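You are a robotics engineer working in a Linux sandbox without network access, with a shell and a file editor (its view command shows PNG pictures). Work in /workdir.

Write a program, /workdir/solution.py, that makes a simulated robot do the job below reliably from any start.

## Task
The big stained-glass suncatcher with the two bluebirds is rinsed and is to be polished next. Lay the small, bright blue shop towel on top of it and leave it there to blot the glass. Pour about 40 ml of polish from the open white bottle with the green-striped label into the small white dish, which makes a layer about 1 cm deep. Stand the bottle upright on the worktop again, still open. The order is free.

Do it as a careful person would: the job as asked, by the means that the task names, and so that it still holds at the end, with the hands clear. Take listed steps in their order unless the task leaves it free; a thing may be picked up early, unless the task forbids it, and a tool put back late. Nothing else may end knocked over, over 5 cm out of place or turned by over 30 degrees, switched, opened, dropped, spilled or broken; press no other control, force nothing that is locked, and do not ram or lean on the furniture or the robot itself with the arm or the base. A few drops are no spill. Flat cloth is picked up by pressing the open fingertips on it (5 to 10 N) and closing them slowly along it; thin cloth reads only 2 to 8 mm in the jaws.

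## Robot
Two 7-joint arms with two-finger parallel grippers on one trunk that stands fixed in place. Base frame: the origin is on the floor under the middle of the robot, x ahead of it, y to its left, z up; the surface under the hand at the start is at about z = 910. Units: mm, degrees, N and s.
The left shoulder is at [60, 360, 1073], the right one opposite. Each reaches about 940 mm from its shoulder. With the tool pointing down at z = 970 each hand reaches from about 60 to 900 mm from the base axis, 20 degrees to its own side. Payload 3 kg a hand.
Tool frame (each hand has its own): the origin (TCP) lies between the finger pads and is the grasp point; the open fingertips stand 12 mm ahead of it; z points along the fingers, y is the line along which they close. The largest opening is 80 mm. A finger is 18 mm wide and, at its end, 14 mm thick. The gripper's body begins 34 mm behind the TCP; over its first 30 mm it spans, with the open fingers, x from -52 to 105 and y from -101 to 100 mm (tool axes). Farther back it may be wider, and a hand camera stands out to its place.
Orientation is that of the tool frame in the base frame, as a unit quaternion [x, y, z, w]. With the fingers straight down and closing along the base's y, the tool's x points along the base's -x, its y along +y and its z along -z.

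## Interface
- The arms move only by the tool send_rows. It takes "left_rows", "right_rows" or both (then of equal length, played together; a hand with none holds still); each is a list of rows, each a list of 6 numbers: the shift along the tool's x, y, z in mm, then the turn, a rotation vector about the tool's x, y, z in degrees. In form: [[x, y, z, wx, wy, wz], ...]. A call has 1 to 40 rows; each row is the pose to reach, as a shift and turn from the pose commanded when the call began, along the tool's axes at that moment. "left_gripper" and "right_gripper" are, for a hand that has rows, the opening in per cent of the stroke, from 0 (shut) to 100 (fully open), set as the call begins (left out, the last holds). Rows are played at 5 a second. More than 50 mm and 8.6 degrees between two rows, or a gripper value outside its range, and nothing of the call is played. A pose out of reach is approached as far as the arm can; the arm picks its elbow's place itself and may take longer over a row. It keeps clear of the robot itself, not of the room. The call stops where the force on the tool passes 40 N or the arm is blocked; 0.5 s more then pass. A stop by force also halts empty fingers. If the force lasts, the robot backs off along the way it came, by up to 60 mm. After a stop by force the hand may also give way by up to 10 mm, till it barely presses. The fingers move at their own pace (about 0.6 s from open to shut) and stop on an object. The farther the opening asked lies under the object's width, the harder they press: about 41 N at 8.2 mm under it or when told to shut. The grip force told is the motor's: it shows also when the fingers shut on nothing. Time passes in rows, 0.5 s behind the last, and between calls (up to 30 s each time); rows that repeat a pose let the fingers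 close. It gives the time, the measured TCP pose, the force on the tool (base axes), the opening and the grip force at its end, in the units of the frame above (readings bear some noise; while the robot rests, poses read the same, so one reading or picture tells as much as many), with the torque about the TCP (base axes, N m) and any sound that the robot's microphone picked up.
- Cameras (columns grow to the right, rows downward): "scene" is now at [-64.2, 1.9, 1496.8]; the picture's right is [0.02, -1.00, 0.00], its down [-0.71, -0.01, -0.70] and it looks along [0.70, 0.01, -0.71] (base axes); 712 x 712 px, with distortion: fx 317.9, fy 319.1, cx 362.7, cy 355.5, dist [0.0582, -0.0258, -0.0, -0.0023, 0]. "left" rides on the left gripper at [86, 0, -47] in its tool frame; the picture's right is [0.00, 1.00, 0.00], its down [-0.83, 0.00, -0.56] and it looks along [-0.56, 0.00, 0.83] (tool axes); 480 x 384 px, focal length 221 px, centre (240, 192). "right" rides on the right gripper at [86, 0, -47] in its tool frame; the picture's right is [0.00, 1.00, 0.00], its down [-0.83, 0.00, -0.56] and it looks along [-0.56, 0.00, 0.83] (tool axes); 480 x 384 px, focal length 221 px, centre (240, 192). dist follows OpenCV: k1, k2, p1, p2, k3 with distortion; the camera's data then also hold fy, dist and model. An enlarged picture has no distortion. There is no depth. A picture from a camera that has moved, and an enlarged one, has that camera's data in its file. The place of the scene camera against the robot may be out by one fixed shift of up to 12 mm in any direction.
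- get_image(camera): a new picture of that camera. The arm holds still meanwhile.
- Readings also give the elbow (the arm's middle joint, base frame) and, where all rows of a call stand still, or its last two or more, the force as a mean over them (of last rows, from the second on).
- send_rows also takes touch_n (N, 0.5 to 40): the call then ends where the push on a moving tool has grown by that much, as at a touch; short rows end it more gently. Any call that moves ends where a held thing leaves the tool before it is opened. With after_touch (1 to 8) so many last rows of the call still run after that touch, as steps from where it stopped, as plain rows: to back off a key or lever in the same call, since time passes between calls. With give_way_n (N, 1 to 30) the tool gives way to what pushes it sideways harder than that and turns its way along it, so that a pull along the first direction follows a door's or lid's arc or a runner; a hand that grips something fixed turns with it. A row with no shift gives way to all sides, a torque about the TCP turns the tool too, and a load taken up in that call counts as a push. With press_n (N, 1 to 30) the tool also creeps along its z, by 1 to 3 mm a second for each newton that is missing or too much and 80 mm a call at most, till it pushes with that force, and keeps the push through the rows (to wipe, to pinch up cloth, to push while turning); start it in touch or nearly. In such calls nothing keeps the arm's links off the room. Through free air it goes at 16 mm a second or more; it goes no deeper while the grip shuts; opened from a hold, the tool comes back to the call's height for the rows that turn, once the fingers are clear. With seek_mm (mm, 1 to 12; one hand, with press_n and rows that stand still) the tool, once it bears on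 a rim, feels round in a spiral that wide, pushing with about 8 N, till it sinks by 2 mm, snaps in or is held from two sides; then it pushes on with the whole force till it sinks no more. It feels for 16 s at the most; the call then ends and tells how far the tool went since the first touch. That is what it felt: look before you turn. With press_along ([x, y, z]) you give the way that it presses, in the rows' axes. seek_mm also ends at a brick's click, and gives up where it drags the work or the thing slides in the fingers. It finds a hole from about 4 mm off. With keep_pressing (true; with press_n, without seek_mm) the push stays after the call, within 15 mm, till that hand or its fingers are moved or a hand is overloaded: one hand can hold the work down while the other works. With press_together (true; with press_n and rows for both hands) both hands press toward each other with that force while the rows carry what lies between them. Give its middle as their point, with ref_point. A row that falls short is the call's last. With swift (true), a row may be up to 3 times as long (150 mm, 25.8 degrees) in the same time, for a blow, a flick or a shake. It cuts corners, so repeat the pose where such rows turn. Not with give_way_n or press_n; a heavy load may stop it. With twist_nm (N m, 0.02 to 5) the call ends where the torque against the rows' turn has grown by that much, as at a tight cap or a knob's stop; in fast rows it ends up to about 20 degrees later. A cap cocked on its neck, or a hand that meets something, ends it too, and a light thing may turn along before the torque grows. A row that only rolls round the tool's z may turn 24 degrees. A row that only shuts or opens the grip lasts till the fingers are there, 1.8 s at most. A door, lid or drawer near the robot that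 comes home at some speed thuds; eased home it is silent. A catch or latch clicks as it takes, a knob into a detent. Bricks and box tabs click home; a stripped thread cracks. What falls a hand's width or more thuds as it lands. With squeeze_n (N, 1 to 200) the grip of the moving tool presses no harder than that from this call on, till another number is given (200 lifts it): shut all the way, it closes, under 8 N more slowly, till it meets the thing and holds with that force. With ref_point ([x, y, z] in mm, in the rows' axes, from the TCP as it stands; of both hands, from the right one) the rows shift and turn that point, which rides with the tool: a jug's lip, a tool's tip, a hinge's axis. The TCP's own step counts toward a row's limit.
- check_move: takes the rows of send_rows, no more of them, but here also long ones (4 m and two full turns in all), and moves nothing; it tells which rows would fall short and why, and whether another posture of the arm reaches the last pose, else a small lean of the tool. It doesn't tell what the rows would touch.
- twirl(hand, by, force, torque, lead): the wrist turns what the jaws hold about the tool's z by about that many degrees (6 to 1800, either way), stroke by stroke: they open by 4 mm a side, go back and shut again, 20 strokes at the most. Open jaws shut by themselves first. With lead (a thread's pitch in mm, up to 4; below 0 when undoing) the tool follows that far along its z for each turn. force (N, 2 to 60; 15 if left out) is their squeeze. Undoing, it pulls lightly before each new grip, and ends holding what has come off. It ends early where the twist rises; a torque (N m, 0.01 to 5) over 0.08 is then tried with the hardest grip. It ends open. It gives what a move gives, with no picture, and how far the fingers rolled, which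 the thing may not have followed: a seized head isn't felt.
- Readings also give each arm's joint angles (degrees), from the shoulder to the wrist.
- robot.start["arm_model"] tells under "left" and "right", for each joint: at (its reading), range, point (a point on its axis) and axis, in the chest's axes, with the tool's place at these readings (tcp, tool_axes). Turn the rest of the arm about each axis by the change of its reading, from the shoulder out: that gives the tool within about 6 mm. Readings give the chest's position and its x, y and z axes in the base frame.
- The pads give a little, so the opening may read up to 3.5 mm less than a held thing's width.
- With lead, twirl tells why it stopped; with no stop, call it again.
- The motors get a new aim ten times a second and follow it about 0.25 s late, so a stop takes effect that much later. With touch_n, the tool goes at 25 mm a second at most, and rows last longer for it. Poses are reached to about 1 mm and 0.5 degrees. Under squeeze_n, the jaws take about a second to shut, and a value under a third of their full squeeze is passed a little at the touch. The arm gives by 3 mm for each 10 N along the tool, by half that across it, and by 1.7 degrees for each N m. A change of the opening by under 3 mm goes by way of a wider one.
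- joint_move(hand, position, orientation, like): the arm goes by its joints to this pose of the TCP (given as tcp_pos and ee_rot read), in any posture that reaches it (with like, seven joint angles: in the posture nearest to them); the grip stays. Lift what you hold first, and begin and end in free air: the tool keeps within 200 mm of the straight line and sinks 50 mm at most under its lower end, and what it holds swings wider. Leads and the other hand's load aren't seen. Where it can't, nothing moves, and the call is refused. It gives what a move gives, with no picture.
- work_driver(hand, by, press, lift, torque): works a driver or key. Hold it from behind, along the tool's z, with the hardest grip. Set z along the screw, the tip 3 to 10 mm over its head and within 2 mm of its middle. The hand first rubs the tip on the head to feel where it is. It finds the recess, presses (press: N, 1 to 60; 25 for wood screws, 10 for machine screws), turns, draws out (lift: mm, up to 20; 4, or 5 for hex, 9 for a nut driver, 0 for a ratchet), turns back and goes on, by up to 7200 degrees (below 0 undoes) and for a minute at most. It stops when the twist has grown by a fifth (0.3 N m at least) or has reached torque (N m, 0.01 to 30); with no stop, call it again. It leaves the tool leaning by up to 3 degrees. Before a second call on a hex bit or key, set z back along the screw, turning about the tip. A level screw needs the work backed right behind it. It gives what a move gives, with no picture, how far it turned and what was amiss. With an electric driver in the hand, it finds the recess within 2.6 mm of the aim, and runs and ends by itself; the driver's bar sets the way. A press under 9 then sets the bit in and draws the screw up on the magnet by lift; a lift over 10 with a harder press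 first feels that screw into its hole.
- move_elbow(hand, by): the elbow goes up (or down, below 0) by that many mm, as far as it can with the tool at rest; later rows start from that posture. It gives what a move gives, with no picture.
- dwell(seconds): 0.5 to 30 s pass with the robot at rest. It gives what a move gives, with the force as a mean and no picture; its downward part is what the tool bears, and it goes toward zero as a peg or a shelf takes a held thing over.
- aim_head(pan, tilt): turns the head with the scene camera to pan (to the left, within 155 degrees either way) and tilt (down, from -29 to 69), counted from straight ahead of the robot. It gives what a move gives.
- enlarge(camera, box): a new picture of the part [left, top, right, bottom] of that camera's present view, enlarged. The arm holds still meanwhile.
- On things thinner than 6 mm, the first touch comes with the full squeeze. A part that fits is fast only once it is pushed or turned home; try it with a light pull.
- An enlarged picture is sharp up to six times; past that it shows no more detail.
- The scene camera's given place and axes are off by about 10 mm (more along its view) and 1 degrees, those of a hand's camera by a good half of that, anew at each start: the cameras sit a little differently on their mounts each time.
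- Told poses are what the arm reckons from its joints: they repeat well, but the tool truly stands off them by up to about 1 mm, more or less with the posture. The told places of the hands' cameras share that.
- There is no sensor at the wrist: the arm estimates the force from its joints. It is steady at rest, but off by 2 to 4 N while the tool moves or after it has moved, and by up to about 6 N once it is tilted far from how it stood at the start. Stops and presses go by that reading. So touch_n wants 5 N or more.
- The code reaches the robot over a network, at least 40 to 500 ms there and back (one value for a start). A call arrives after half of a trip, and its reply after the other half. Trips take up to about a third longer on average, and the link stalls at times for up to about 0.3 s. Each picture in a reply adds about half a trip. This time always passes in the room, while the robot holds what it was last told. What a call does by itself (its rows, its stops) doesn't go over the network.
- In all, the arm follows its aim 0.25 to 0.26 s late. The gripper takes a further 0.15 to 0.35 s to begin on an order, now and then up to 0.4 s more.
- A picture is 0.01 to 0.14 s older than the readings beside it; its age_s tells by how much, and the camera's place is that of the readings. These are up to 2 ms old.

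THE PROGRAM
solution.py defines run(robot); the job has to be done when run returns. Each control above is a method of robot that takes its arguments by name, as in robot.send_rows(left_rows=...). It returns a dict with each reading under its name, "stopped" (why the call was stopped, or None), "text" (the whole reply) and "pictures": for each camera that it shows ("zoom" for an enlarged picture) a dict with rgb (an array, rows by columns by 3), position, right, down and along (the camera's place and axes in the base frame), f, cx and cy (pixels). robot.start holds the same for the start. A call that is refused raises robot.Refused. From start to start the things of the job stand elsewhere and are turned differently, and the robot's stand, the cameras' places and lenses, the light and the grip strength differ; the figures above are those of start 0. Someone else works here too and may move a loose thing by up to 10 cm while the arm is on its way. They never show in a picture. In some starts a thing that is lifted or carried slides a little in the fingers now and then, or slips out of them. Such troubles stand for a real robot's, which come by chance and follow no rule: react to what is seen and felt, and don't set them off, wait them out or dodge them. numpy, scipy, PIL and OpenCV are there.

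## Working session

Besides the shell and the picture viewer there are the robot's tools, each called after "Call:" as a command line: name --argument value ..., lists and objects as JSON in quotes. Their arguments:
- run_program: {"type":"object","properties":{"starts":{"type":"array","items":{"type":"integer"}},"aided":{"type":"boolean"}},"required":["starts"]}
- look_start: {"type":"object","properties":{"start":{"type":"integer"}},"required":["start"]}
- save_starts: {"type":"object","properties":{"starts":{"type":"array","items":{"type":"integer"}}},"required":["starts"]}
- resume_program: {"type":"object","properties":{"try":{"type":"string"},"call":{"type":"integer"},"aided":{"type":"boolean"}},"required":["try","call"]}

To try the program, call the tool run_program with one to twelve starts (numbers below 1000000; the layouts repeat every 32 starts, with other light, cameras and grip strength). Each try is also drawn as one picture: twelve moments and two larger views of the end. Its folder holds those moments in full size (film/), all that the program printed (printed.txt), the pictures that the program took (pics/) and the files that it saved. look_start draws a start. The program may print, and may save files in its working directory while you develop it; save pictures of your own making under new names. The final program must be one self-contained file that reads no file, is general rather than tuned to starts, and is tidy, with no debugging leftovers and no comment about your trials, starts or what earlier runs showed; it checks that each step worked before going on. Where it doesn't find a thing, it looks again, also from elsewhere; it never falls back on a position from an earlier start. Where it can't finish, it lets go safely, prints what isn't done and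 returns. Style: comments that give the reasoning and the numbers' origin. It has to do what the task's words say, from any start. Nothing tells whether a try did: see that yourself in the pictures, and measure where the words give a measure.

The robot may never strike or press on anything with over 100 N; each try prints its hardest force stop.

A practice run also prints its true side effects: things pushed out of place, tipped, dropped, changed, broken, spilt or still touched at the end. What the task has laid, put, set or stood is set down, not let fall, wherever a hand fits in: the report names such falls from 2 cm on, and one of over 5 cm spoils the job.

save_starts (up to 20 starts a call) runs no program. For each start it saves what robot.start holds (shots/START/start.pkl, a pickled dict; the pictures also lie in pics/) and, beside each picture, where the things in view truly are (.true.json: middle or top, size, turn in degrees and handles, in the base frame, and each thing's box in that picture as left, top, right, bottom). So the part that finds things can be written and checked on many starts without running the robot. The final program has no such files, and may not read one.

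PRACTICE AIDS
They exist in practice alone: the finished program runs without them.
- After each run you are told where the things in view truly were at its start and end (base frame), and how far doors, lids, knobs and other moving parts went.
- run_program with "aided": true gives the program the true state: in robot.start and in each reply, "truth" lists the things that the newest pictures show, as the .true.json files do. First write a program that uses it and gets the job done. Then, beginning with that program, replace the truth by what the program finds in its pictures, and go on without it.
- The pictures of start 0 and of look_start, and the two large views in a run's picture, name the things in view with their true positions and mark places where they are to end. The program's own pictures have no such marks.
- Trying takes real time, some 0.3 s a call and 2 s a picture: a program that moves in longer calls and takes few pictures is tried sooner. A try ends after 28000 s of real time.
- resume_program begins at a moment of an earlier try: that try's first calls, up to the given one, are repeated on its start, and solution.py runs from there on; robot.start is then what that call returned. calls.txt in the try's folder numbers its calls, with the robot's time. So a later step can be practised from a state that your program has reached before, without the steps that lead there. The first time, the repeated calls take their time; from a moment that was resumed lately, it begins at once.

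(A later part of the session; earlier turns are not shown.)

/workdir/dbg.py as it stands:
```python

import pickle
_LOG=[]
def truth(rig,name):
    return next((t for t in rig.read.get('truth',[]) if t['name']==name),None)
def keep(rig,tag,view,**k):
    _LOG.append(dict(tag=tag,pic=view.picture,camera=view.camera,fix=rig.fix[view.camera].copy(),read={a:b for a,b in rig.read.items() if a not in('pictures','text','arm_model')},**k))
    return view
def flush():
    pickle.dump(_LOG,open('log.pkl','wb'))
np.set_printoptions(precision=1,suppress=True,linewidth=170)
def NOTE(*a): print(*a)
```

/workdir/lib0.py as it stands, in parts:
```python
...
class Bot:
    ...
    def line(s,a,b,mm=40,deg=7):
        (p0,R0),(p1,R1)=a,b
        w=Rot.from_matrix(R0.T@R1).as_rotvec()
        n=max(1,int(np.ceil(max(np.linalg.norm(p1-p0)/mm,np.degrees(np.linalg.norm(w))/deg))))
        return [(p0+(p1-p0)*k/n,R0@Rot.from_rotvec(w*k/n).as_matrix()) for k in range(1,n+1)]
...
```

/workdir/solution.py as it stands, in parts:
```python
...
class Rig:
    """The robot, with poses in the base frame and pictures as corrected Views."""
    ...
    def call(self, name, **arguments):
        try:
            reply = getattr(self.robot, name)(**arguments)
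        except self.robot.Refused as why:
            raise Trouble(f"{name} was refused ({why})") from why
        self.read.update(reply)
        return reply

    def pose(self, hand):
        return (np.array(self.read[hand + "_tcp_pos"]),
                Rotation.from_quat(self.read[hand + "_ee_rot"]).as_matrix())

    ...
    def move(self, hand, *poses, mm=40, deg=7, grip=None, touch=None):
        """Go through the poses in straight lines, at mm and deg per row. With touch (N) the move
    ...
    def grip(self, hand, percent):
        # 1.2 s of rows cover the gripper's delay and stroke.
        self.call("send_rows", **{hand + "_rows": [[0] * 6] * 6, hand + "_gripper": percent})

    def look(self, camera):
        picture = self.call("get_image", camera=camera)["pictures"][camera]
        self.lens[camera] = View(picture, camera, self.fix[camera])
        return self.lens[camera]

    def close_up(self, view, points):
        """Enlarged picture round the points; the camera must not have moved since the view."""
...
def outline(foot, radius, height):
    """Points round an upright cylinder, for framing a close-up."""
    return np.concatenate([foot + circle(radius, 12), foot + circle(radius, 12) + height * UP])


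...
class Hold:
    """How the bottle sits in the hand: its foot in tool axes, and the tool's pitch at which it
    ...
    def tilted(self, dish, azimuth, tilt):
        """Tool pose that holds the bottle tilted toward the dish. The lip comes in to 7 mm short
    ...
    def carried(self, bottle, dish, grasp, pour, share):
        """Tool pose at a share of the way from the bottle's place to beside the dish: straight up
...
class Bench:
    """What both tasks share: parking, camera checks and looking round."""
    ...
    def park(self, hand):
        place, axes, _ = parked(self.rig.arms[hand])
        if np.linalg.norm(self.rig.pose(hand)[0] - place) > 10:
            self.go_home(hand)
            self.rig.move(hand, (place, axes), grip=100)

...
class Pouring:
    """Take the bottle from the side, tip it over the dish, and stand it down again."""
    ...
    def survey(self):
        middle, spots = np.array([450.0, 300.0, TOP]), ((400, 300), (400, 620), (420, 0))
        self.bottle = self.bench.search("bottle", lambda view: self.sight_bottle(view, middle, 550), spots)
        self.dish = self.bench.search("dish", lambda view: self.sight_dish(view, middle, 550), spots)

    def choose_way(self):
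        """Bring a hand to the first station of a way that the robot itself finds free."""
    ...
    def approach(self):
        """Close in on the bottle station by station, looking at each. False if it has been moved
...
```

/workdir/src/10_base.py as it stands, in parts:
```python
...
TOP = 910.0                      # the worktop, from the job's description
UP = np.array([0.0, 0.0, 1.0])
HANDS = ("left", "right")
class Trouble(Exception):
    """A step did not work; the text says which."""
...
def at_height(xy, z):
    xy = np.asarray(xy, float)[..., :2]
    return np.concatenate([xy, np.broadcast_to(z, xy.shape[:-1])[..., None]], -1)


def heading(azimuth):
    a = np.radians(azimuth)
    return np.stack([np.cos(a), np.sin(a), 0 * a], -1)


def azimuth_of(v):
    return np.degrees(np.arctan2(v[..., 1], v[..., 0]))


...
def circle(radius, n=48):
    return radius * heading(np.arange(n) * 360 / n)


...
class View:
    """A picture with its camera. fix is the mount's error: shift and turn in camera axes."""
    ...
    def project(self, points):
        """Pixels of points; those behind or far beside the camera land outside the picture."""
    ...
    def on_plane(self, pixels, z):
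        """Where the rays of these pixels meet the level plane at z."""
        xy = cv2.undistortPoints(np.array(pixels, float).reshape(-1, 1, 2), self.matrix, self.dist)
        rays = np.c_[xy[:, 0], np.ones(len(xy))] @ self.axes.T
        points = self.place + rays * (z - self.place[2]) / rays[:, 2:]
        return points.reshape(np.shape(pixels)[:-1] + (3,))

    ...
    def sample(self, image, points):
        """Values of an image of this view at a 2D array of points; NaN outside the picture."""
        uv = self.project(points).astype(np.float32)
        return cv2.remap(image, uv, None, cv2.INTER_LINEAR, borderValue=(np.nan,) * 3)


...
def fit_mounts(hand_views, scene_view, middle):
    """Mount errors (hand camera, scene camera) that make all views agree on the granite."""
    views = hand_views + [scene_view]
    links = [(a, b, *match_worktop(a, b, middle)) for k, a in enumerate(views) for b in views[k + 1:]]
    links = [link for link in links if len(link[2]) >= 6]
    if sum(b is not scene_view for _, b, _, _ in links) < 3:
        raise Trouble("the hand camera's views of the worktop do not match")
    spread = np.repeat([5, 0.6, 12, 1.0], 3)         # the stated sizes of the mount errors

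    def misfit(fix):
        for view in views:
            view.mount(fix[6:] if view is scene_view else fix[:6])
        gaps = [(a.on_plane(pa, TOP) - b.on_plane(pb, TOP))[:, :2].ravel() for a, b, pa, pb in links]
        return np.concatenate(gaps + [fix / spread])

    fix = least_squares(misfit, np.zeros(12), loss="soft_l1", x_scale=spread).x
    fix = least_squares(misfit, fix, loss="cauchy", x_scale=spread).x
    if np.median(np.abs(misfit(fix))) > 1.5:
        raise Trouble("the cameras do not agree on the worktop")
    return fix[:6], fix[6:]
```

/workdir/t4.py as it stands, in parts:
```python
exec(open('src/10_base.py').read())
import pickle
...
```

View /workdir/v/a.png

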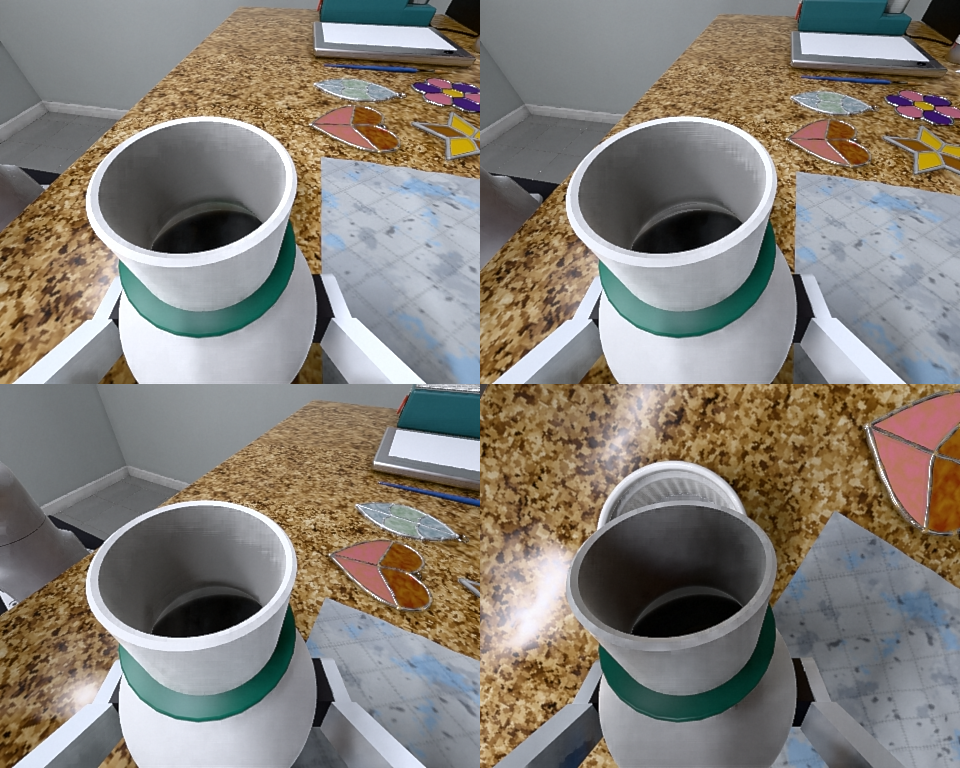

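```bash
cd /workdir; python3 - <<'E'
s=open('src/10_base.py').read()
s=s.replace("""        gaps = [(a.on_plane(pa, TOP) - b.on_plane(pb, TOP))[:, :2].ravel() for a, b, pa, pb in links]
        return np.concatenate(gaps + [fix / spread])

    fix = least_squares(misfit, np.zeros(12), loss="soft_l1", x_scale=spread).x
    fix = least_squares(misfit, fix, loss="cauchy", x_scale=spread).x
""","""        gaps = [(b.project(a.on_plane(pa, TOP)) - pb).ravel() for a, b, pa, pb in links]
        return np.concatenate(gaps + [0.3 * fix / spread])

    # Matches are good to about 0.3 pixels; the robust losses drop the false ones.
    fix = least_squares(misfit, np.zeros(12), loss="soft_l1", f_scale=0.3, x_scale=spread).x
    fix = least_squares(misfit, fix, loss="cauchy", f_scale=0.3, x_scale=spread).x
""").replace("> 1.5:\n        raise Trouble(\"the cameras","> 1.0:\n        raise Trouble(\"the cameras")
open('src/10_base.py','w').write(s)
E
cat > exp8.py <<'E'
def run(robot):
    try: go(Bench(robot))
    finally: flush()
def go(bench):
    rig=bench.rig
    for h in HANDS: bench.park(h)
    p=Pouring(bench); p.survey(); p.choose_way(); print(rig.fix)
    assert p.approach()
    h=p.hand; rig.grip(h,0); keep(rig,'hold',rig.look(h)); 
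    rig.look('scene'); p.dish=at_height(np.array(truth(rig,'polish dish')['centre']),TOP); print(p.dish)
    H=Hold()
    rig.move(h,H.carried(p.bottle,p.dish,p.grasp,p.pour,0),mm=8); keep(rig,'hold',rig.look(h))
    t=truth(rig,'polish bottle'); print('true',t['centre'])
    if t['centre'][2]<1003: return
    rig.move(h,*[H.carried(p.bottle,p.dish,p.grasp,p.pour,s) for s in np.linspace(0,1,13)[1:]],mm=15,deg=4); keep(rig,'hold',rig.look(h))
    rig.move(h,*[H.tilted(p.dish,p.pour,t) for t in range(3,46,3)]); v=keep(rig,'tilt',rig.look(h),tilt=45,dish=p.dish)
    rig.move(h,*[H.tilted(p.dish,p.pour,t) for t in range(48,61,2)]); v=keep(rig,'tilt',rig.look(h),tilt=60,dish=p.dish)
    rig.move(h,*[H.tilted(p.dish,p.pour,t) for t in range(62,75,2)])
    for t in list(np.arange(76,86.1,1))+[86]*3:
        rig.move(h,H.tilted(p.dish,p.pour,t)); rig.call('dwell',seconds=1.)
        v=keep(rig,'pour',rig.look(h),tilt=t,dish=p.dish)
        keep(rig,'pours',rig.close_up(rig.look('scene'),outline(p.dish,52,80)),tilt=t,dish=p.dish)
    rig.move(h,*[H.tilted(p.dish,p.pour,t) for t in range(82,59,-2)]); rig.call('dwell',seconds=2.)
    v=keep(rig,'after',rig.look(h),dish=p.dish); keep(rig,'after',rig.close_up(v,outline(p.dish,52,50)),dish=p.dish)
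    rig.move(h,*[H.tilted(p.dish,p.pour,t) for t in range(57,44,-3)])
    pl,ax=rig.pose(h)
    rig.move(h,(pl+85*ax[:,1],ax),mm=15); v=keep(rig,'after',rig.look(h),dish=p.dish); keep(rig,'after',rig.close_up(v,outline(p.dish,52,50)),dish=p.dish)
    keep(rig,'after',rig.close_up(rig.look('scene'),outline(p.dish,52,50)),dish=p.dish)
    other=p.dish+110*ax[:,1]
    rig.move(h,*[H.tilted(other,p.pour,t) for t in range(48,112,2)]); rig.call('dwell',seconds=15.)
    keep(rig,'dump',rig.look(h))
E
cat src/*.py dbg.py exp8.py > solution.py
```

```text
(no output)
```

Call:
run_program --starts '[9]' --aided true

```text
start 9: the program ran to its end; ended at 150 s after 132 calls; force stops 0; side effects: polish bottle tipped; spilled 84 ml or g; polish bottle is still touched; something was spilt; picture: runs/015_start9/film.png
truly, at the start (base frame, mm): shop towel middle [911.0, -14.0, 919.0], its own corners [[841.0, 64.0, 916.0], [846.0, -98.0, 922.0], [984.0, -77.0, 937.0], [981.0, 60.0, 925.0]], 82% lying open; bluebird suncatcher middle [713.0, -232.0, 923.0], turned -88.0 degrees; polish bottle middle [493.0, 253.0, 984.0], turned -56.0 degrees; polish dish middle [467.0, 368.0, 933.0], turned -35.0 degrees; granite worktop top [630.0, 572.0, 910.0], turned -90.0 degrees; polish bottle cap middle [400.0, 0.0, 918.0], turned -90.0 degrees; stained paper towel middle [685.0, 95.0, 911.0], its own corners [[543.0, 205.0, 910.0], [549.0, -22.0, 911.0], [827.0, -15.0, 912.0], [821.0, 212.0, 911.0]], 100% lying open; fresh paper towel middle [877.0, -150.0, 1393.0], its own corners [[859.0, -37.0, 1289.0], [858.0, -263.0, 1289.0], [945.0, -263.0, 1446.0], [945.0, -37.0, 1446.0]], 42% lying open; stained paper towel middle [690.0, 332.0, 911.0], its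 own corners [[554.0, 449.0, 910.0], [548.0, 222.0, 910.0], [826.0, 214.0, 911.0], [832.0, 442.0, 910.0]], 100% lying open; mixer tap spout middle [752.0, -425.0, 1188.0], turned to 0.0 degrees (shut 0.0, open 60.0); heart suncatcher middle [593.0, 520.0, 912.0], turned -82.0 degrees; towel unit drawer middle [514.0, 80.0, 788.0], slid to 0.0 (shut 0.0, open 475.0)
truly, at the end (base frame, mm): shop towel middle [911.0, -14.0, 919.0], its own corners [[841.0, 64.0, 916.0], [846.0, -98.0, 922.0], [984.0, -77.0, 937.0], [981.0, 60.0, 925.0]], 82% lying open; bluebird suncatcher middle [713.0, -232.0, 923.0], turned -88.0 degrees; polish bottle middle [599.0, 359.0, 1024.0], turned 74.0 degrees; polish dish middle [467.0, 368.0, 933.0], turned -35.0 degrees; granite worktop top [630.0, 572.0, 910.0], turned -90.0 degrees; stained paper towel middle [690.0, 332.0, 911.0], its own corners [[554.0, 449.0, 910.0], [548.0, 222.0, 910.0], [826.0, 214.0, 911.0], [832.0, 442.0, 910.0]], 100% lying open; heart suncatcher middle [593.0, 520.0, 912.0], turned -82.0 degrees; star suncatcher middle [747.0, 523.0, 912.0], turned -76.0 degrees; supply unit drawer middle [514.0, 480.0, 788.0], slid to 0.0 (shut 0.0, open 475.0); leaf suncatcher middle [619.0, 634.0, 912.0], turned -96.0 degrees; stained paper towel middle [685.0, 95.0, 911.0], its own corners [[543.0, 205.0, 910.0], [549.0, -22.0, 911.0], [827.0, -15.0, 912.0], [821.0, 212.0, 911.0]], 100% lying open; patina bottle cap middle [935.0, 315.0, 1053.0], turned -100.0 degrees; patina dish middle [915.0, 455.0, 933.0], turned -90.0 degrees; patina bottle middle [935.0, 315.0, 984.0], turned -100.0 degrees; flower suncatcher middle [771.0, 648.0, 912.0], turned -110.0 degrees; towel unit drawer middle [514.0, 80.0, 788.0],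 slid to 0.0 (shut 0.0, open 475.0)
truly, parts that move: mixer tap spout turns from 0 (shut) to 60 (open) degrees: 0 at the start, 0 to 0 on the way, 0 at the end; towel unit drawer slides from 0 (shut) to 475 (open) mm: 0 at the start, 0 to 0 on the way, 0 at the end; supply unit drawer slides from 0 (shut) to 475 (open) mm: 0 at the start, 0 to 0 on the way, 0 at the end
sight scene (26.0, 148.0) [510.  267.5 910. ] 0.29 0.45
sight scene (44.7, 46.0) [483.  382.5 910. ] 0.6 0.5
plan 1.11 left 102.0 120.0 [-87.8 -39.7 107.1  87.  -30.8 115.5 -72.8]
{'left': array([ 6.2,  1.8, 10.1,  0. ,  0. ,  0.4]), 'right': array([0., 0., 0., 0., 0., 0.]), 'scene': array([ 11.2,   3.1, -10. ,  -0.7,   0.2,   0.2])}
sight left (26.0, 148.0) [494. 252. 910.] 0.29 0.54
sight left (26.0, 148.0) [493.5 252.  910. ] 0.42 0.53
sight left (26.0, 148.0) [493.5 252.  910. ] 0.51 0.48
sight left (26.0, 148.0) [493. 252. 910.] 0.52 0.45
last look [493.5 252.  910. ] 0.7421321
[467. 368. 910.]
true [493.0, 253.0, 1009.0]
```

```bash
cd /workdir; python3 -c "
import pickle,cv2,numpy as np
L=pickle.load(open('runs/015_start9/log.pkl','rb'))
print([(i,l['tag'],l.get('tilt'),l['pic']['rgb'].shape[:2]) for i,l in enumerate(L)])
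P=[l for l in L if l['tag']=='pour' or l['tag']=='tilt']
ims=[cv2.cvtColor(l['pic']['rgb'],cv2.COLOR_RGB2BGR)[0:260,60:420].copy() for l in P]
for im,l in zip(ims,P): cv2.putText(im,str(l['tilt']),(3,20),0,.6,(0,0,255),2)
M=np.vstack([np.hstack(ims[k:k+4]) for k in range(0,16,4)])
cv2.imwrite('v/a.png',M)
P=[l for l in L if l['tag']=='pours']
ims=[cv2.resize(cv2.cvtColor(l['pic']['rgb'],cv2.COLOR_RGB2BGR),(280,280)) for l in P]+[np.zeros((280,280,3),np.uint8)]
M=np.vstack([np.hstack(ims[k:k+5]) for k in range(0,15,5)])
cv2.imwrite('v/b.png',M)
"
```

```text
[(0, 'hold', None, (384, 480)), (1, 'hold', None, (384, 480)), (2, 'hold', None, (384, 480)), (3, 'tilt', 45, (384, 480)), (4, 'tilt', 60, (384, 480)), (5, 'pour', np.float64(76.0), (384, 480)), (6, 'pours', np.float64(76.0), (712, 712)), (7, 'pour', np.float64(77.0), (384, 480)), (8, 'pours', np.float64(77.0), (712, 712)), (9, 'pour', np.float64(78.0), (384, 480)), (10, 'pours', np.float64(78.0), (712, 712)), (11, 'pour', np.float64(79.0), (384, 480)), (12, 'pours', np.float64(79.0), (712, 712)), (13, 'pour', np.float64(80.0), (384, 480)), (14, 'pours', np.float64(80.0), (712, 712)), (15, 'pour', np.float64(81.0), (384, 480)), (16, 'pours', np.float64(81.0), (712, 712)), (17, 'pour', np.float64(82.0), (384, 480)), (18, 'pours', np.float64(82.0), (712, 712)), (19, 'pour', np.float64(83.0), (384, 480)), (20, 'pours', np.float64(83.0), (712, 712)), (21, 'pour', np.float64(84.0), (384, 480)), (22, 'pours', np.float64(84.0), (712, 712)), (23, 'pour', np.float64(85.0), (384, 480)), (24, 'pours', np.float64(85.0), (712, 712)), (25, 'pour', np.float64(86.0), (384, 480)), (26, 'pours', np.float64(86.0), (712, 712)), (27, 'pour', 86, (384, 480)), (28, 'pours', 86, (712, 712)), (29, 'pour', 86, (384, 480)), (30, 'pours', 86, (712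, 712)), (31, 'pour', 86, (384, 480)), (32, 'pours', 86, (712, 712)), (33, 'after', None, (384, 480)), (34, 'after', None, (384, 480)), (35, 'after', None, (384, 480)), (36, 'after', None, (384, 480)), (37, 'after', None, (712, 712)), (38, 'dump', None, (384, 480))]
```

View /workdir/v/a.png

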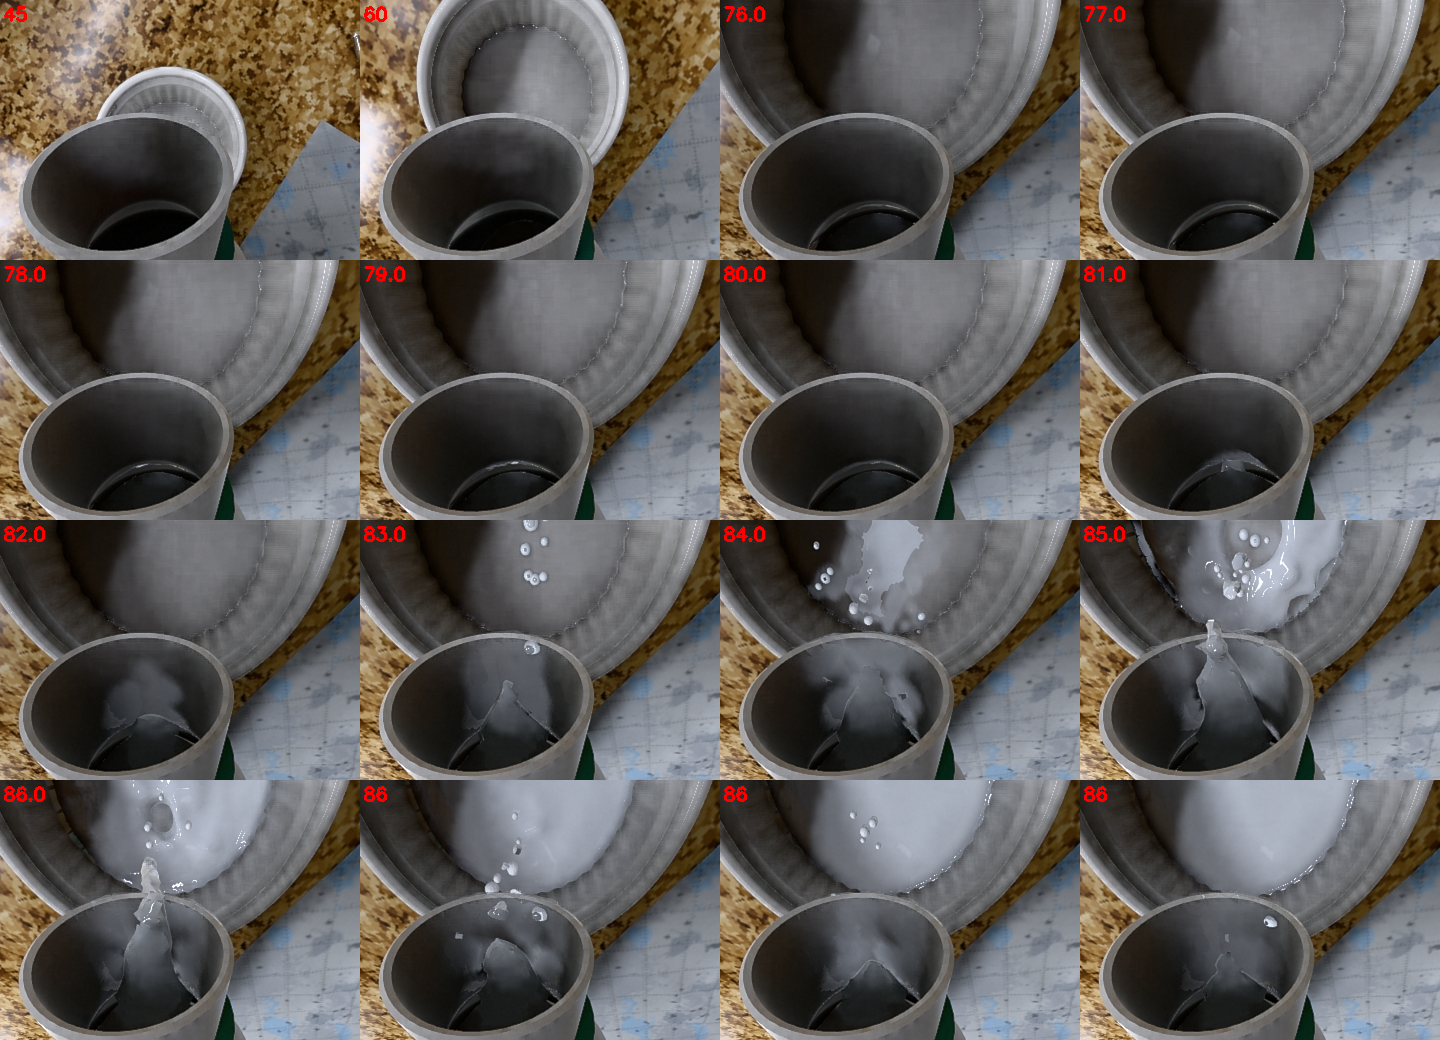

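View /workdir/v/b.png

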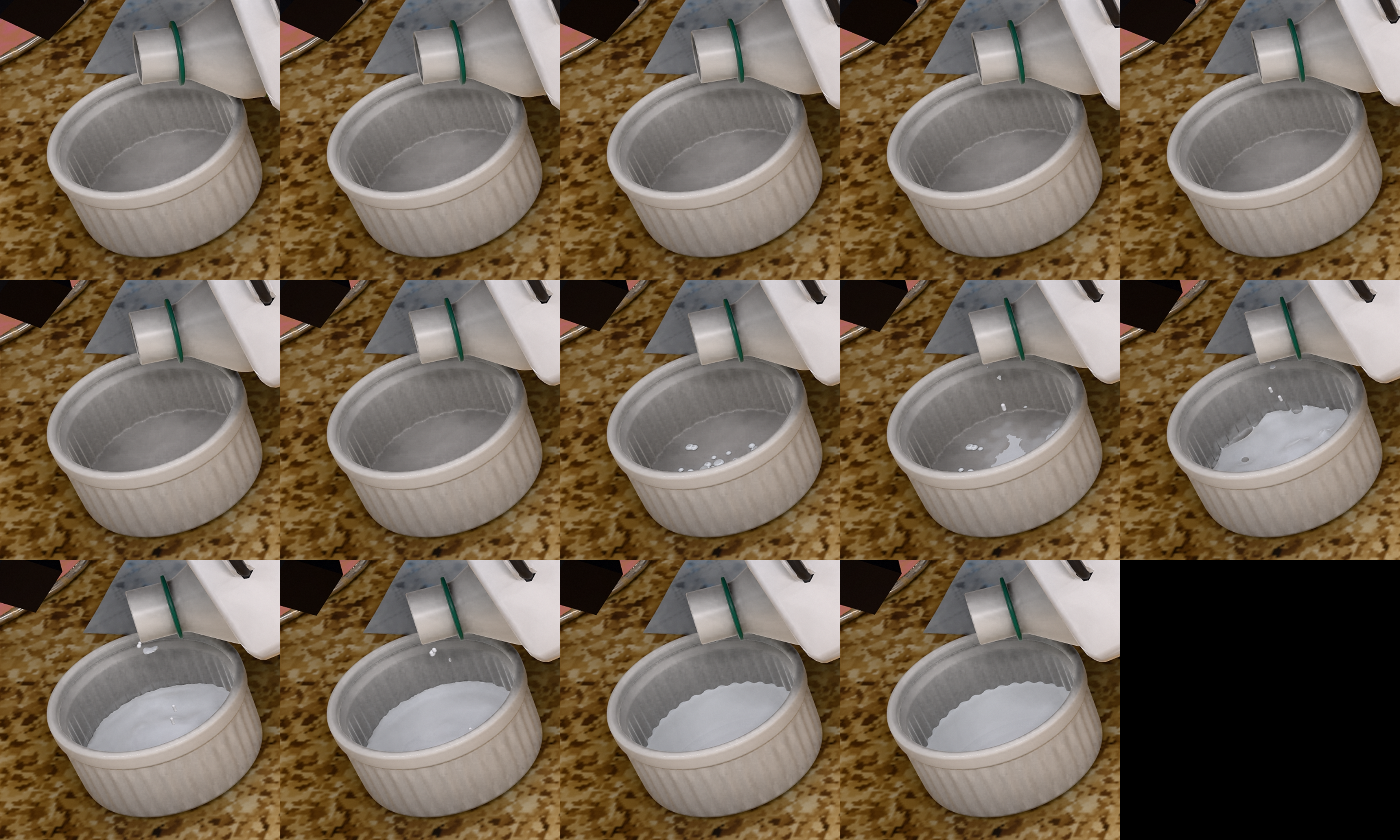

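```bash
cd /workdir; python3 -c "
import pickle,cv2,numpy as np
L=pickle.load(open('runs/015_start9/log.pkl','rb'))
g=lambda i:cv2.cvtColor(L[i]['pic']['rgb'],cv2.COLOR_RGB2BGR)
top=np.hstack([g(34),g(35),g(36)])
bot=np.hstack([g(6),g(37),np.zeros((712,16,3),np.uint8)])
cv2.imwrite('v/a.png',np.vstack([top,bot]))
"
```

```text
(no output)
```

View /workdir/v/a.png

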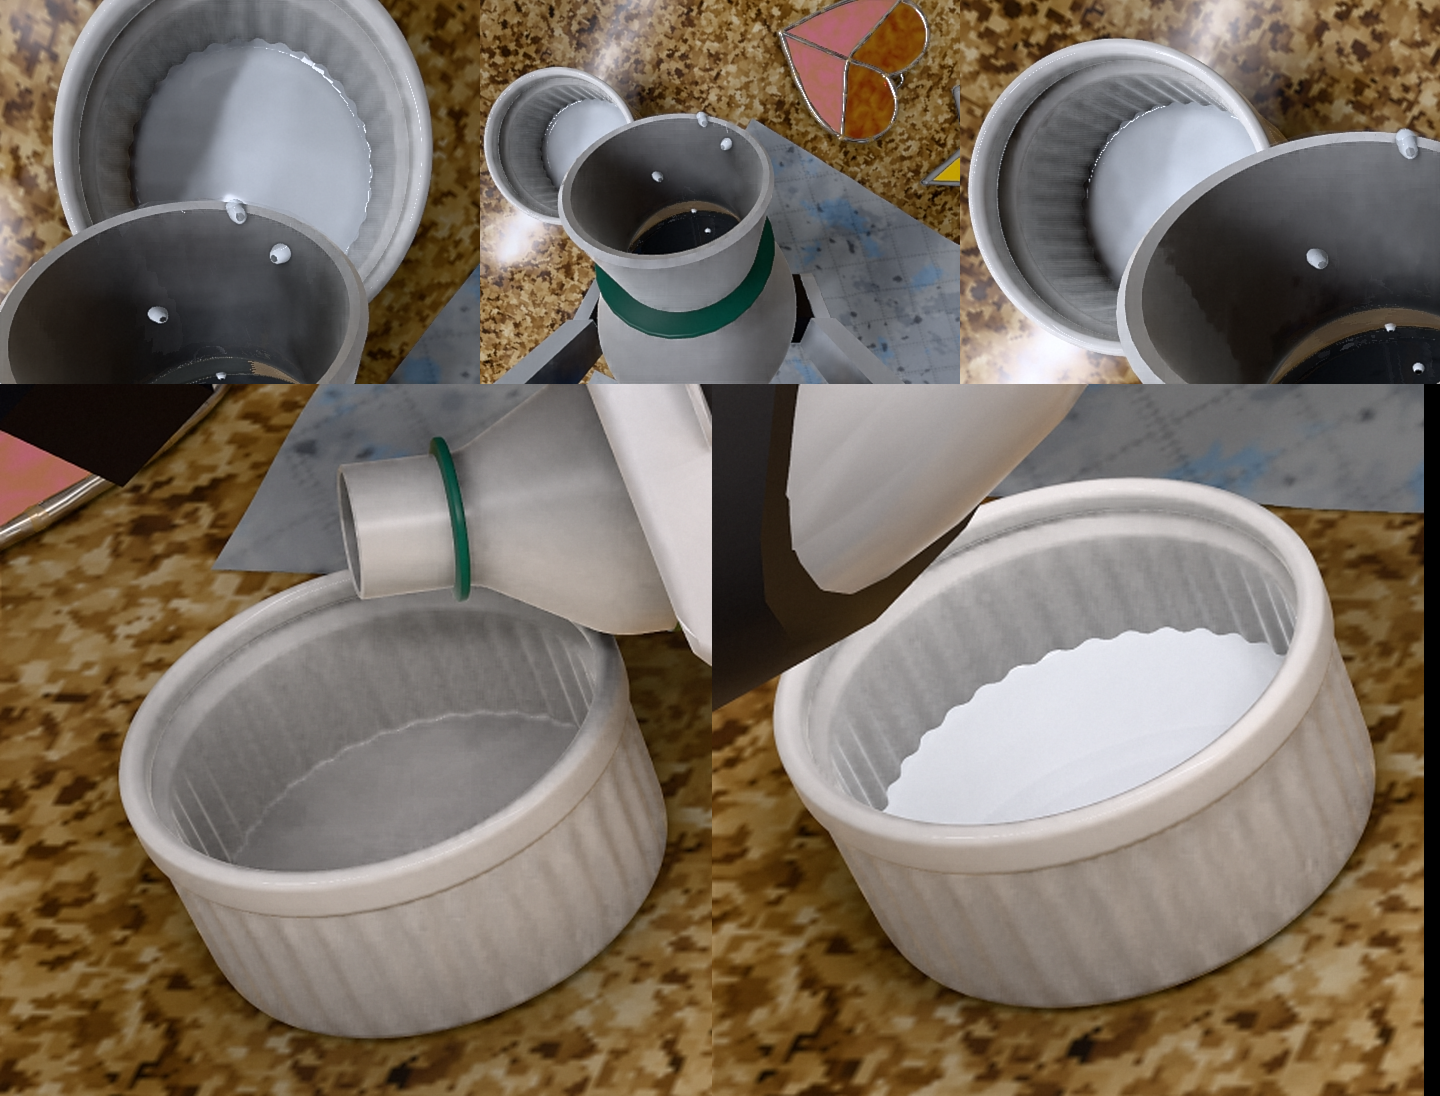

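```bash
cd /workdir; cat > off.py <<'E'
import glob,pickle,cv2,numpy as np
exec(''.join(open(f).read() for f in sorted(glob.glob('/workdir/src/*.py'))))
np.set_printoptions(precision=2,suppress=True,linewidth=170)
def NOTE(*a): print(*a)
def load(run):
    L=pickle.load(open(glob.glob(f'/workdir/runs/{run}*/log.pkl')[0],'rb'))
    for l in L: l['v']=View(l['pic'],l['camera'],l['fix'])
    return L
def bgr(v): return cv2.cvtColor(v.picture['rgb'],cv2.COLOR_RGB2BGR).copy()
def draw(im,v,pts,col=(0,0,255),s=1):
    for u in v.project(pts).reshape(-1,2): cv2.circle(im,tuple(int(x) for x in np.round(((u+.5)*s-.5)*16)),12,col,-1,cv2.LINE_AA,4)
    return im
E
cat > t6.py <<'E'
from off import *
L=load('015')
D=L[5]['dish']
# pick floor-edge and rim pixels by hand in scene (6) ; use hand view 4 for radius
for i in (4,33,34,6,37):
    v=L[i]['v']; print(i,v.place-D,v.matrix[0,0])
ims=[]
for i in (4,34,6,37):
    v=L[i]['v']; s=712/v.rgb.shape[0]
    im=cv2.resize(bgr(v),None,fx=s,fy=s,interpolation=cv2.INTER_CUBIC)
    draw(im,v,D+circle(44.7,60)+43.5*UP,(0,0,255),s); draw(im,v,D+circle(36,60)+6*UP,(0,255,0),s)
    ims.append(im[:,80:792] if im.shape[1]>712 else im)
cv2.imwrite('v/a.png',np.vstack([np.hstack(ims[:2]),np.hstack(ims[2:])]))
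E
python3 t6.py
```

```text
4 [ 10.02  -3.64 147.62] 220.8
33 [  9.7   -1.98 146.91] 220.8
34 [  9.7   -1.98 146.91] 392.5
6 [-536.81 -376.18  596.82] 4080.9
37 [-536.81 -376.18  596.82] 4478.3
```

View /workdir/v/a.png

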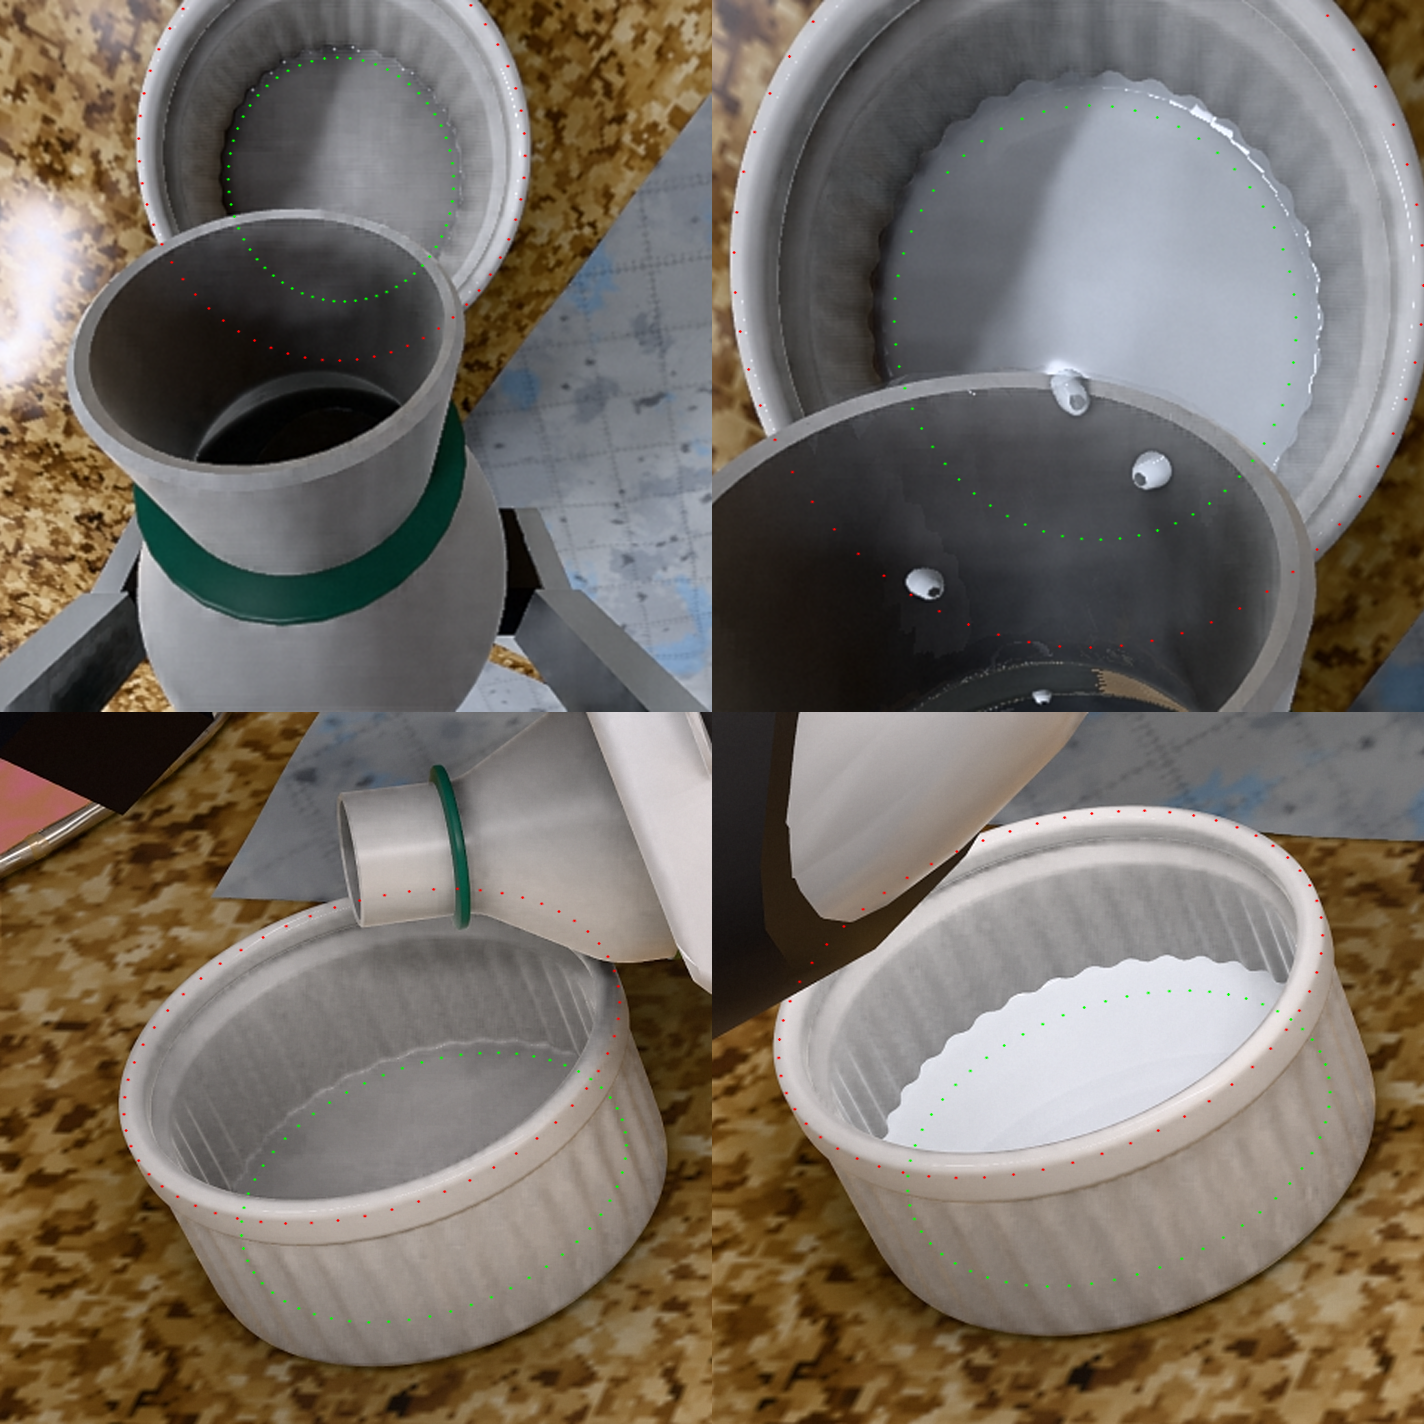

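```bash
cd /workdir; cat > t7.py <<'E'
from off import *
L=load('015')
D=L[5]['dish']
def rimfit(v,D,angs):
    # outer silhouette of rim torus: tube centre R0, height H0, radius a
    r,g,b=np.moveaxis(cv2.GaussianBlur(v.rgb,None,0.7)+6,-1,0); m=(b/r).astype(np.float32)
    rad=np.arange(40,50,.1)
    P=D+rad[:,None,None]*heading(angs)[None]+43.5*UP
    S=v.sample(m,P); d=-np.gradient(gaussian_filter1d(np.nan_to_num(S,nan=0.9),3,axis=0),axis=0)
    e=rad[d.argmax(0)]; w=d.max(0)>0.012
    A=np.c_[heading(angs)[:,:2],np.ones(len(angs))]
    x=least_squares(lambda x:(A@x-e)[w],[0,0,44.7],loss='cauchy',f_scale=.2).x
    print('rim',x,w.sum(),np.median(np.abs(A@x-e)[w])); return D+[x[0],x[1],0]
rows=[]
for i in (4,33,34,6,26,28,30,32,37):
    v=L[i]['v']
    c=rimfit(v,D,np.arange(0,360,3.)) if v.camera!='scene' else D+[.5,-.3,0]
    far=azimuth_of(D-v.place) if v.camera=='scene' else 120
    a=far+np.arange(-70,70.1,.25)*(1 if v.camera=='scene' else 1.8)
    z=np.arange(25,-5,-.2)
    P=c+37.5*heading(a)[None]+z[:,None,None]*UP
    im=np.nan_to_num(v.sample(v.rgb,P))
    im=np.ascontiguousarray(np.clip(im*1.3,0,255).astype(np.uint8)[...,::-1])
    for zz in (0,5,10,15,20): cv2.line(im,(0,int((25-zz)/.2)),(12,int((25-zz)/.2)),(0,0,255),1)
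    cv2.putText(im,str(i),(20,20),0,.6,(0,0,255),2)
    rows.append(im)
    g=im.astype(float).mean(2)[:,120:-120].mean(1); d=np.gradient(gaussian_filter1d(g,2))
    print(i,v.camera,'step at',z[d.argmax()],'neg',z[d.argmin()], 'el',np.degrees(np.arctan2(v.place[2]-920,np.linalg.norm((v.place-D)[:2])+37)))
rows.append(rows[0]*0)
cv2.imwrite('v/a.png',np.hstack([np.vstack(rows[:5]),np.vstack(rows[5:])]))
E
python3 t7.py
```

```text
rim [ 0.24  0.36 45.81] 62 0.16207437406213998
4 left step at 8.400000000000059 neg 14.000000000000039 el 70.89710546948483
rim [ 0.37  0.08 45.86] 64 0.1356708313514261
33 left step at 11.400000000000048 neg 9.000000000000057 el 71.08908149811231
rim [ 0.45  0.11 45.75] 67 0.1186823498450309
34 left step at 10.80000000000005 neg 9.200000000000056 el 71.08927406925564
6 scene step at 8.600000000000058 neg 7.000000000000064 el 40.277866467775056
26 scene step at 11.600000000000048 neg 7.600000000000062 el 40.277866467775056
28 scene step at 13.400000000000041 neg 6.200000000000067 el 40.277866467775056
30 scene step at 13.000000000000043 neg 10.80000000000005 el 40.277866467775056
32 scene step at 13.000000000000043 neg 11.00000000000005 el 40.277866467775056
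37 scene step at 13.000000000000043 neg 16.000000000000032 el 40.277866467775056
```

View /workdir/v/a.png

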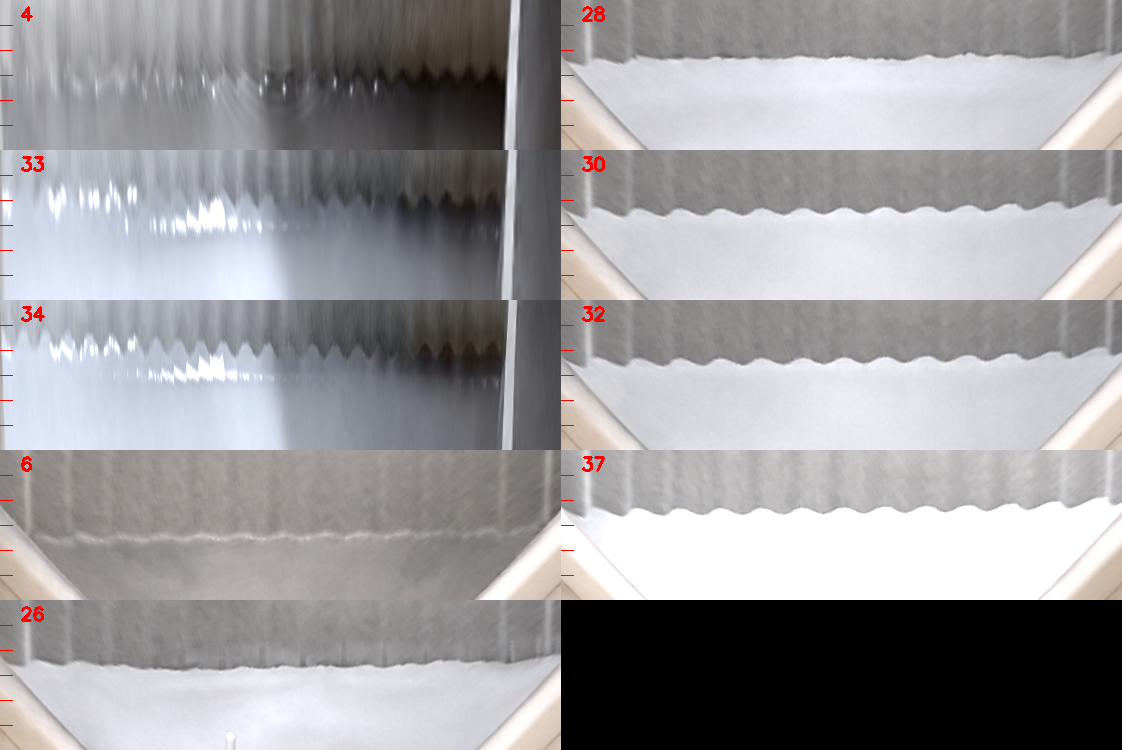

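```bash
cd /workdir; grep -n "" runs/015_start9/calls.txt | sed -n '44,62p' | cut -c1-150; cat > exp9.py <<'E'
def bare(robot):
    rig=Rig.__new__(Rig); rig.robot=robot; rig.read=dict(robot.start); rig.fix={c:np.zeros(6) for c in HANDS+('scene',)}; rig.lens={}
    return rig
def run(robot):
    rig=bare(robot); h='left'; H=Hold(); dish=np.array([467.,368,910]); print(list(robot.start))
    pl,ax=rig.pose(h)
    other=dish+110*ax[:,1]
    rig.move(h,H.tilted(other,120,45),mm=15)
    rig.move(h,*[H.tilted(other,120,t) for t in range(48,112,2)]); rig.call('dwell',seconds=15.)
E
cat src/*.py dbg.py exp9.py > solution.py
```

```text
44:44 58.4 s get_image
45:45 62.2 s send_rows
46:46 62.4 s get_image
47:47 64.5 s send_rows
48:48 64.7 s get_image
49:49 67.0 s send_rows
50:50 67.9 s send_rows
51:51 69.5 s dwell
52:52 69.7 s get_image
53:53 70.0 s get_image
54:54 70.3 s enlarge
55:55 71.3 s send_rows
56:56 73.0 s dwell
57:57 73.2 s get_image
58:58 73.5 s get_image
59:59 73.8 s enlarge
60:60 74.8 s send_rows
61:61 76.5 s dwell
62:62 76.7 s get_image
```

Call:
resume_program --try "015_start9" --call 46 --aided true

```text
start 9: the program ran to its end; ended at 88 s after 3 calls; force stops 0; side effects: polish bottle tipped; spilled 105 ml or g; polish bottle is still touched; something was spilt; picture: runs/016_start9/film.png
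truly, at the start (base frame, mm): shop towel middle [911.0, -14.0, 919.0], its own corners [[841.0, 64.0, 916.0], [846.0, -98.0, 922.0], [984.0, -77.0, 937.0], [981.0, 60.0, 925.0]], 82% lying open; bluebird suncatcher middle [713.0, -232.0, 923.0], turned -88.0 degrees; polish bottle middle [493.0, 253.0, 984.0], turned -56.0 degrees; polish dish middle [467.0, 368.0, 933.0], turned -35.0 degrees; granite worktop top [630.0, 572.0, 910.0], turned -90.0 degrees; polish bottle cap middle [400.0, 0.0, 918.0], turned -90.0 degrees; stained paper towel middle [685.0, 95.0, 911.0], its own corners [[543.0, 205.0, 910.0], [549.0, -22.0, 911.0], [827.0, -15.0, 912.0], [821.0, 212.0, 911.0]], 100% lying open; fresh paper towel middle [877.0, -150.0, 1393.0], its own corners [[859.0, -37.0, 1289.0], [858.0, -263.0, 1289.0], [945.0, -263.0, 1446.0], [945.0, -37.0, 1446.0]], 42% lying open; stained paper towel middle [690.0, 332.0, 911.0], its own corners [[554.0, 449.0, 910.0], [548.0, 222.0, 910.0], [826.0, 214.0, 911.0], [832.0, 442.0, 910.0]], 100% lying open; mixer tap spout middle [752.0, -425.0, 1188.0], turned to 0.0 degrees (shut 0.0, open 60.0); heart suncatcher middle [593.0, 520.0, 912.0], turned -82.0 degrees; towel unit drawer middle [514.0, 80.0, 788.0], slid to 0.0 (shut 0.0, open 475.0)
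truly, at the end (base frame, mm): shop towel middle [911.0, -14.0, 919.0], its own corners [[841.0, 64.0, 916.0], [846.0, -98.0, 922.0], [984.0, -77.0, 937.0], [981.0, 60.0, 925.0]], 82% lying open; bluebird suncatcher middle [713.0, -232.0, 923.0], turned -88.0 degrees; polish bottle middle [598.0, 361.0, 1024.0], turned 77.0 degrees; polish dish middle [467.0, 368.0, 933.0], turned -35.0 degrees; granite worktop top [630.0, 572.0, 910.0], turned -90.0 degrees; stained paper towel middle [690.0, 332.0, 911.0], its own corners [[554.0, 449.0, 910.0], [548.0, 222.0, 910.0], [826.0, 214.0, 911.0], [832.0, 442.0, 910.0]], 100% lying open; heart suncatcher middle [593.0, 520.0, 912.0], turned -82.0 degrees; star suncatcher middle [747.0, 523.0, 912.0], turned -76.0 degrees; supply unit drawer middle [514.0, 480.0, 788.0], slid to 0.0 (shut 0.0, open 475.0); leaf suncatcher middle [619.0, 634.0, 912.0], turned -96.0 degrees; stained paper towel middle [685.0, 95.0, 911.0], its own corners [[543.0, 205.0, 910.0], [549.0, -22.0, 911.0], [827.0, -15.0, 912.0], [821.0, 212.0, 911.0]], 100% lying open; patina bottle cap middle [935.0, 315.0, 1053.0], turned -100.0 degrees; patina dish middle [915.0, 455.0, 933.0], turned -90.0 degrees; patina bottle middle [935.0, 315.0, 984.0], turned -100.0 degrees; flower suncatcher middle [771.0, 648.0, 912.0], turned -110.0 degrees; towel unit drawer middle [514.0, 80.0, 788.0], slid to 0.0 (shut 0.0, open 475.0)
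truly, parts that move: mixer tap spout turns from 0 (shut) to 60 (open) degrees: 0 at the start, 0 to 0 on the way, 0 at the end; towel unit drawer slides from 0 (shut) to 475 (open) mm: 0 at the start, 0 to 0 on the way, 0 at the end; supply unit drawer slides from 0 (shut) to 475 (open) mm: 0 at the start, 0 to 0 on the way, 0 at the end
['stopped', 'text', 't', 'left_tcp_pos', 'left_ee_rot', 'left_wrist_force', 'left_torque', 'left_opening', 'left_grasp_force', 'left_joint angles', 'left_elbow', 'right_tcp_pos', 'right_ee_rot', 'right_wrist_force', 'right_torque', 'right_opening', 'right_grasp_force', 'right_joint angles', 'right_elbow', 'chest position', 'chest axes', 'head pan, tilt', 'taken', 'truth', 'pictures', 'arm_model']
```

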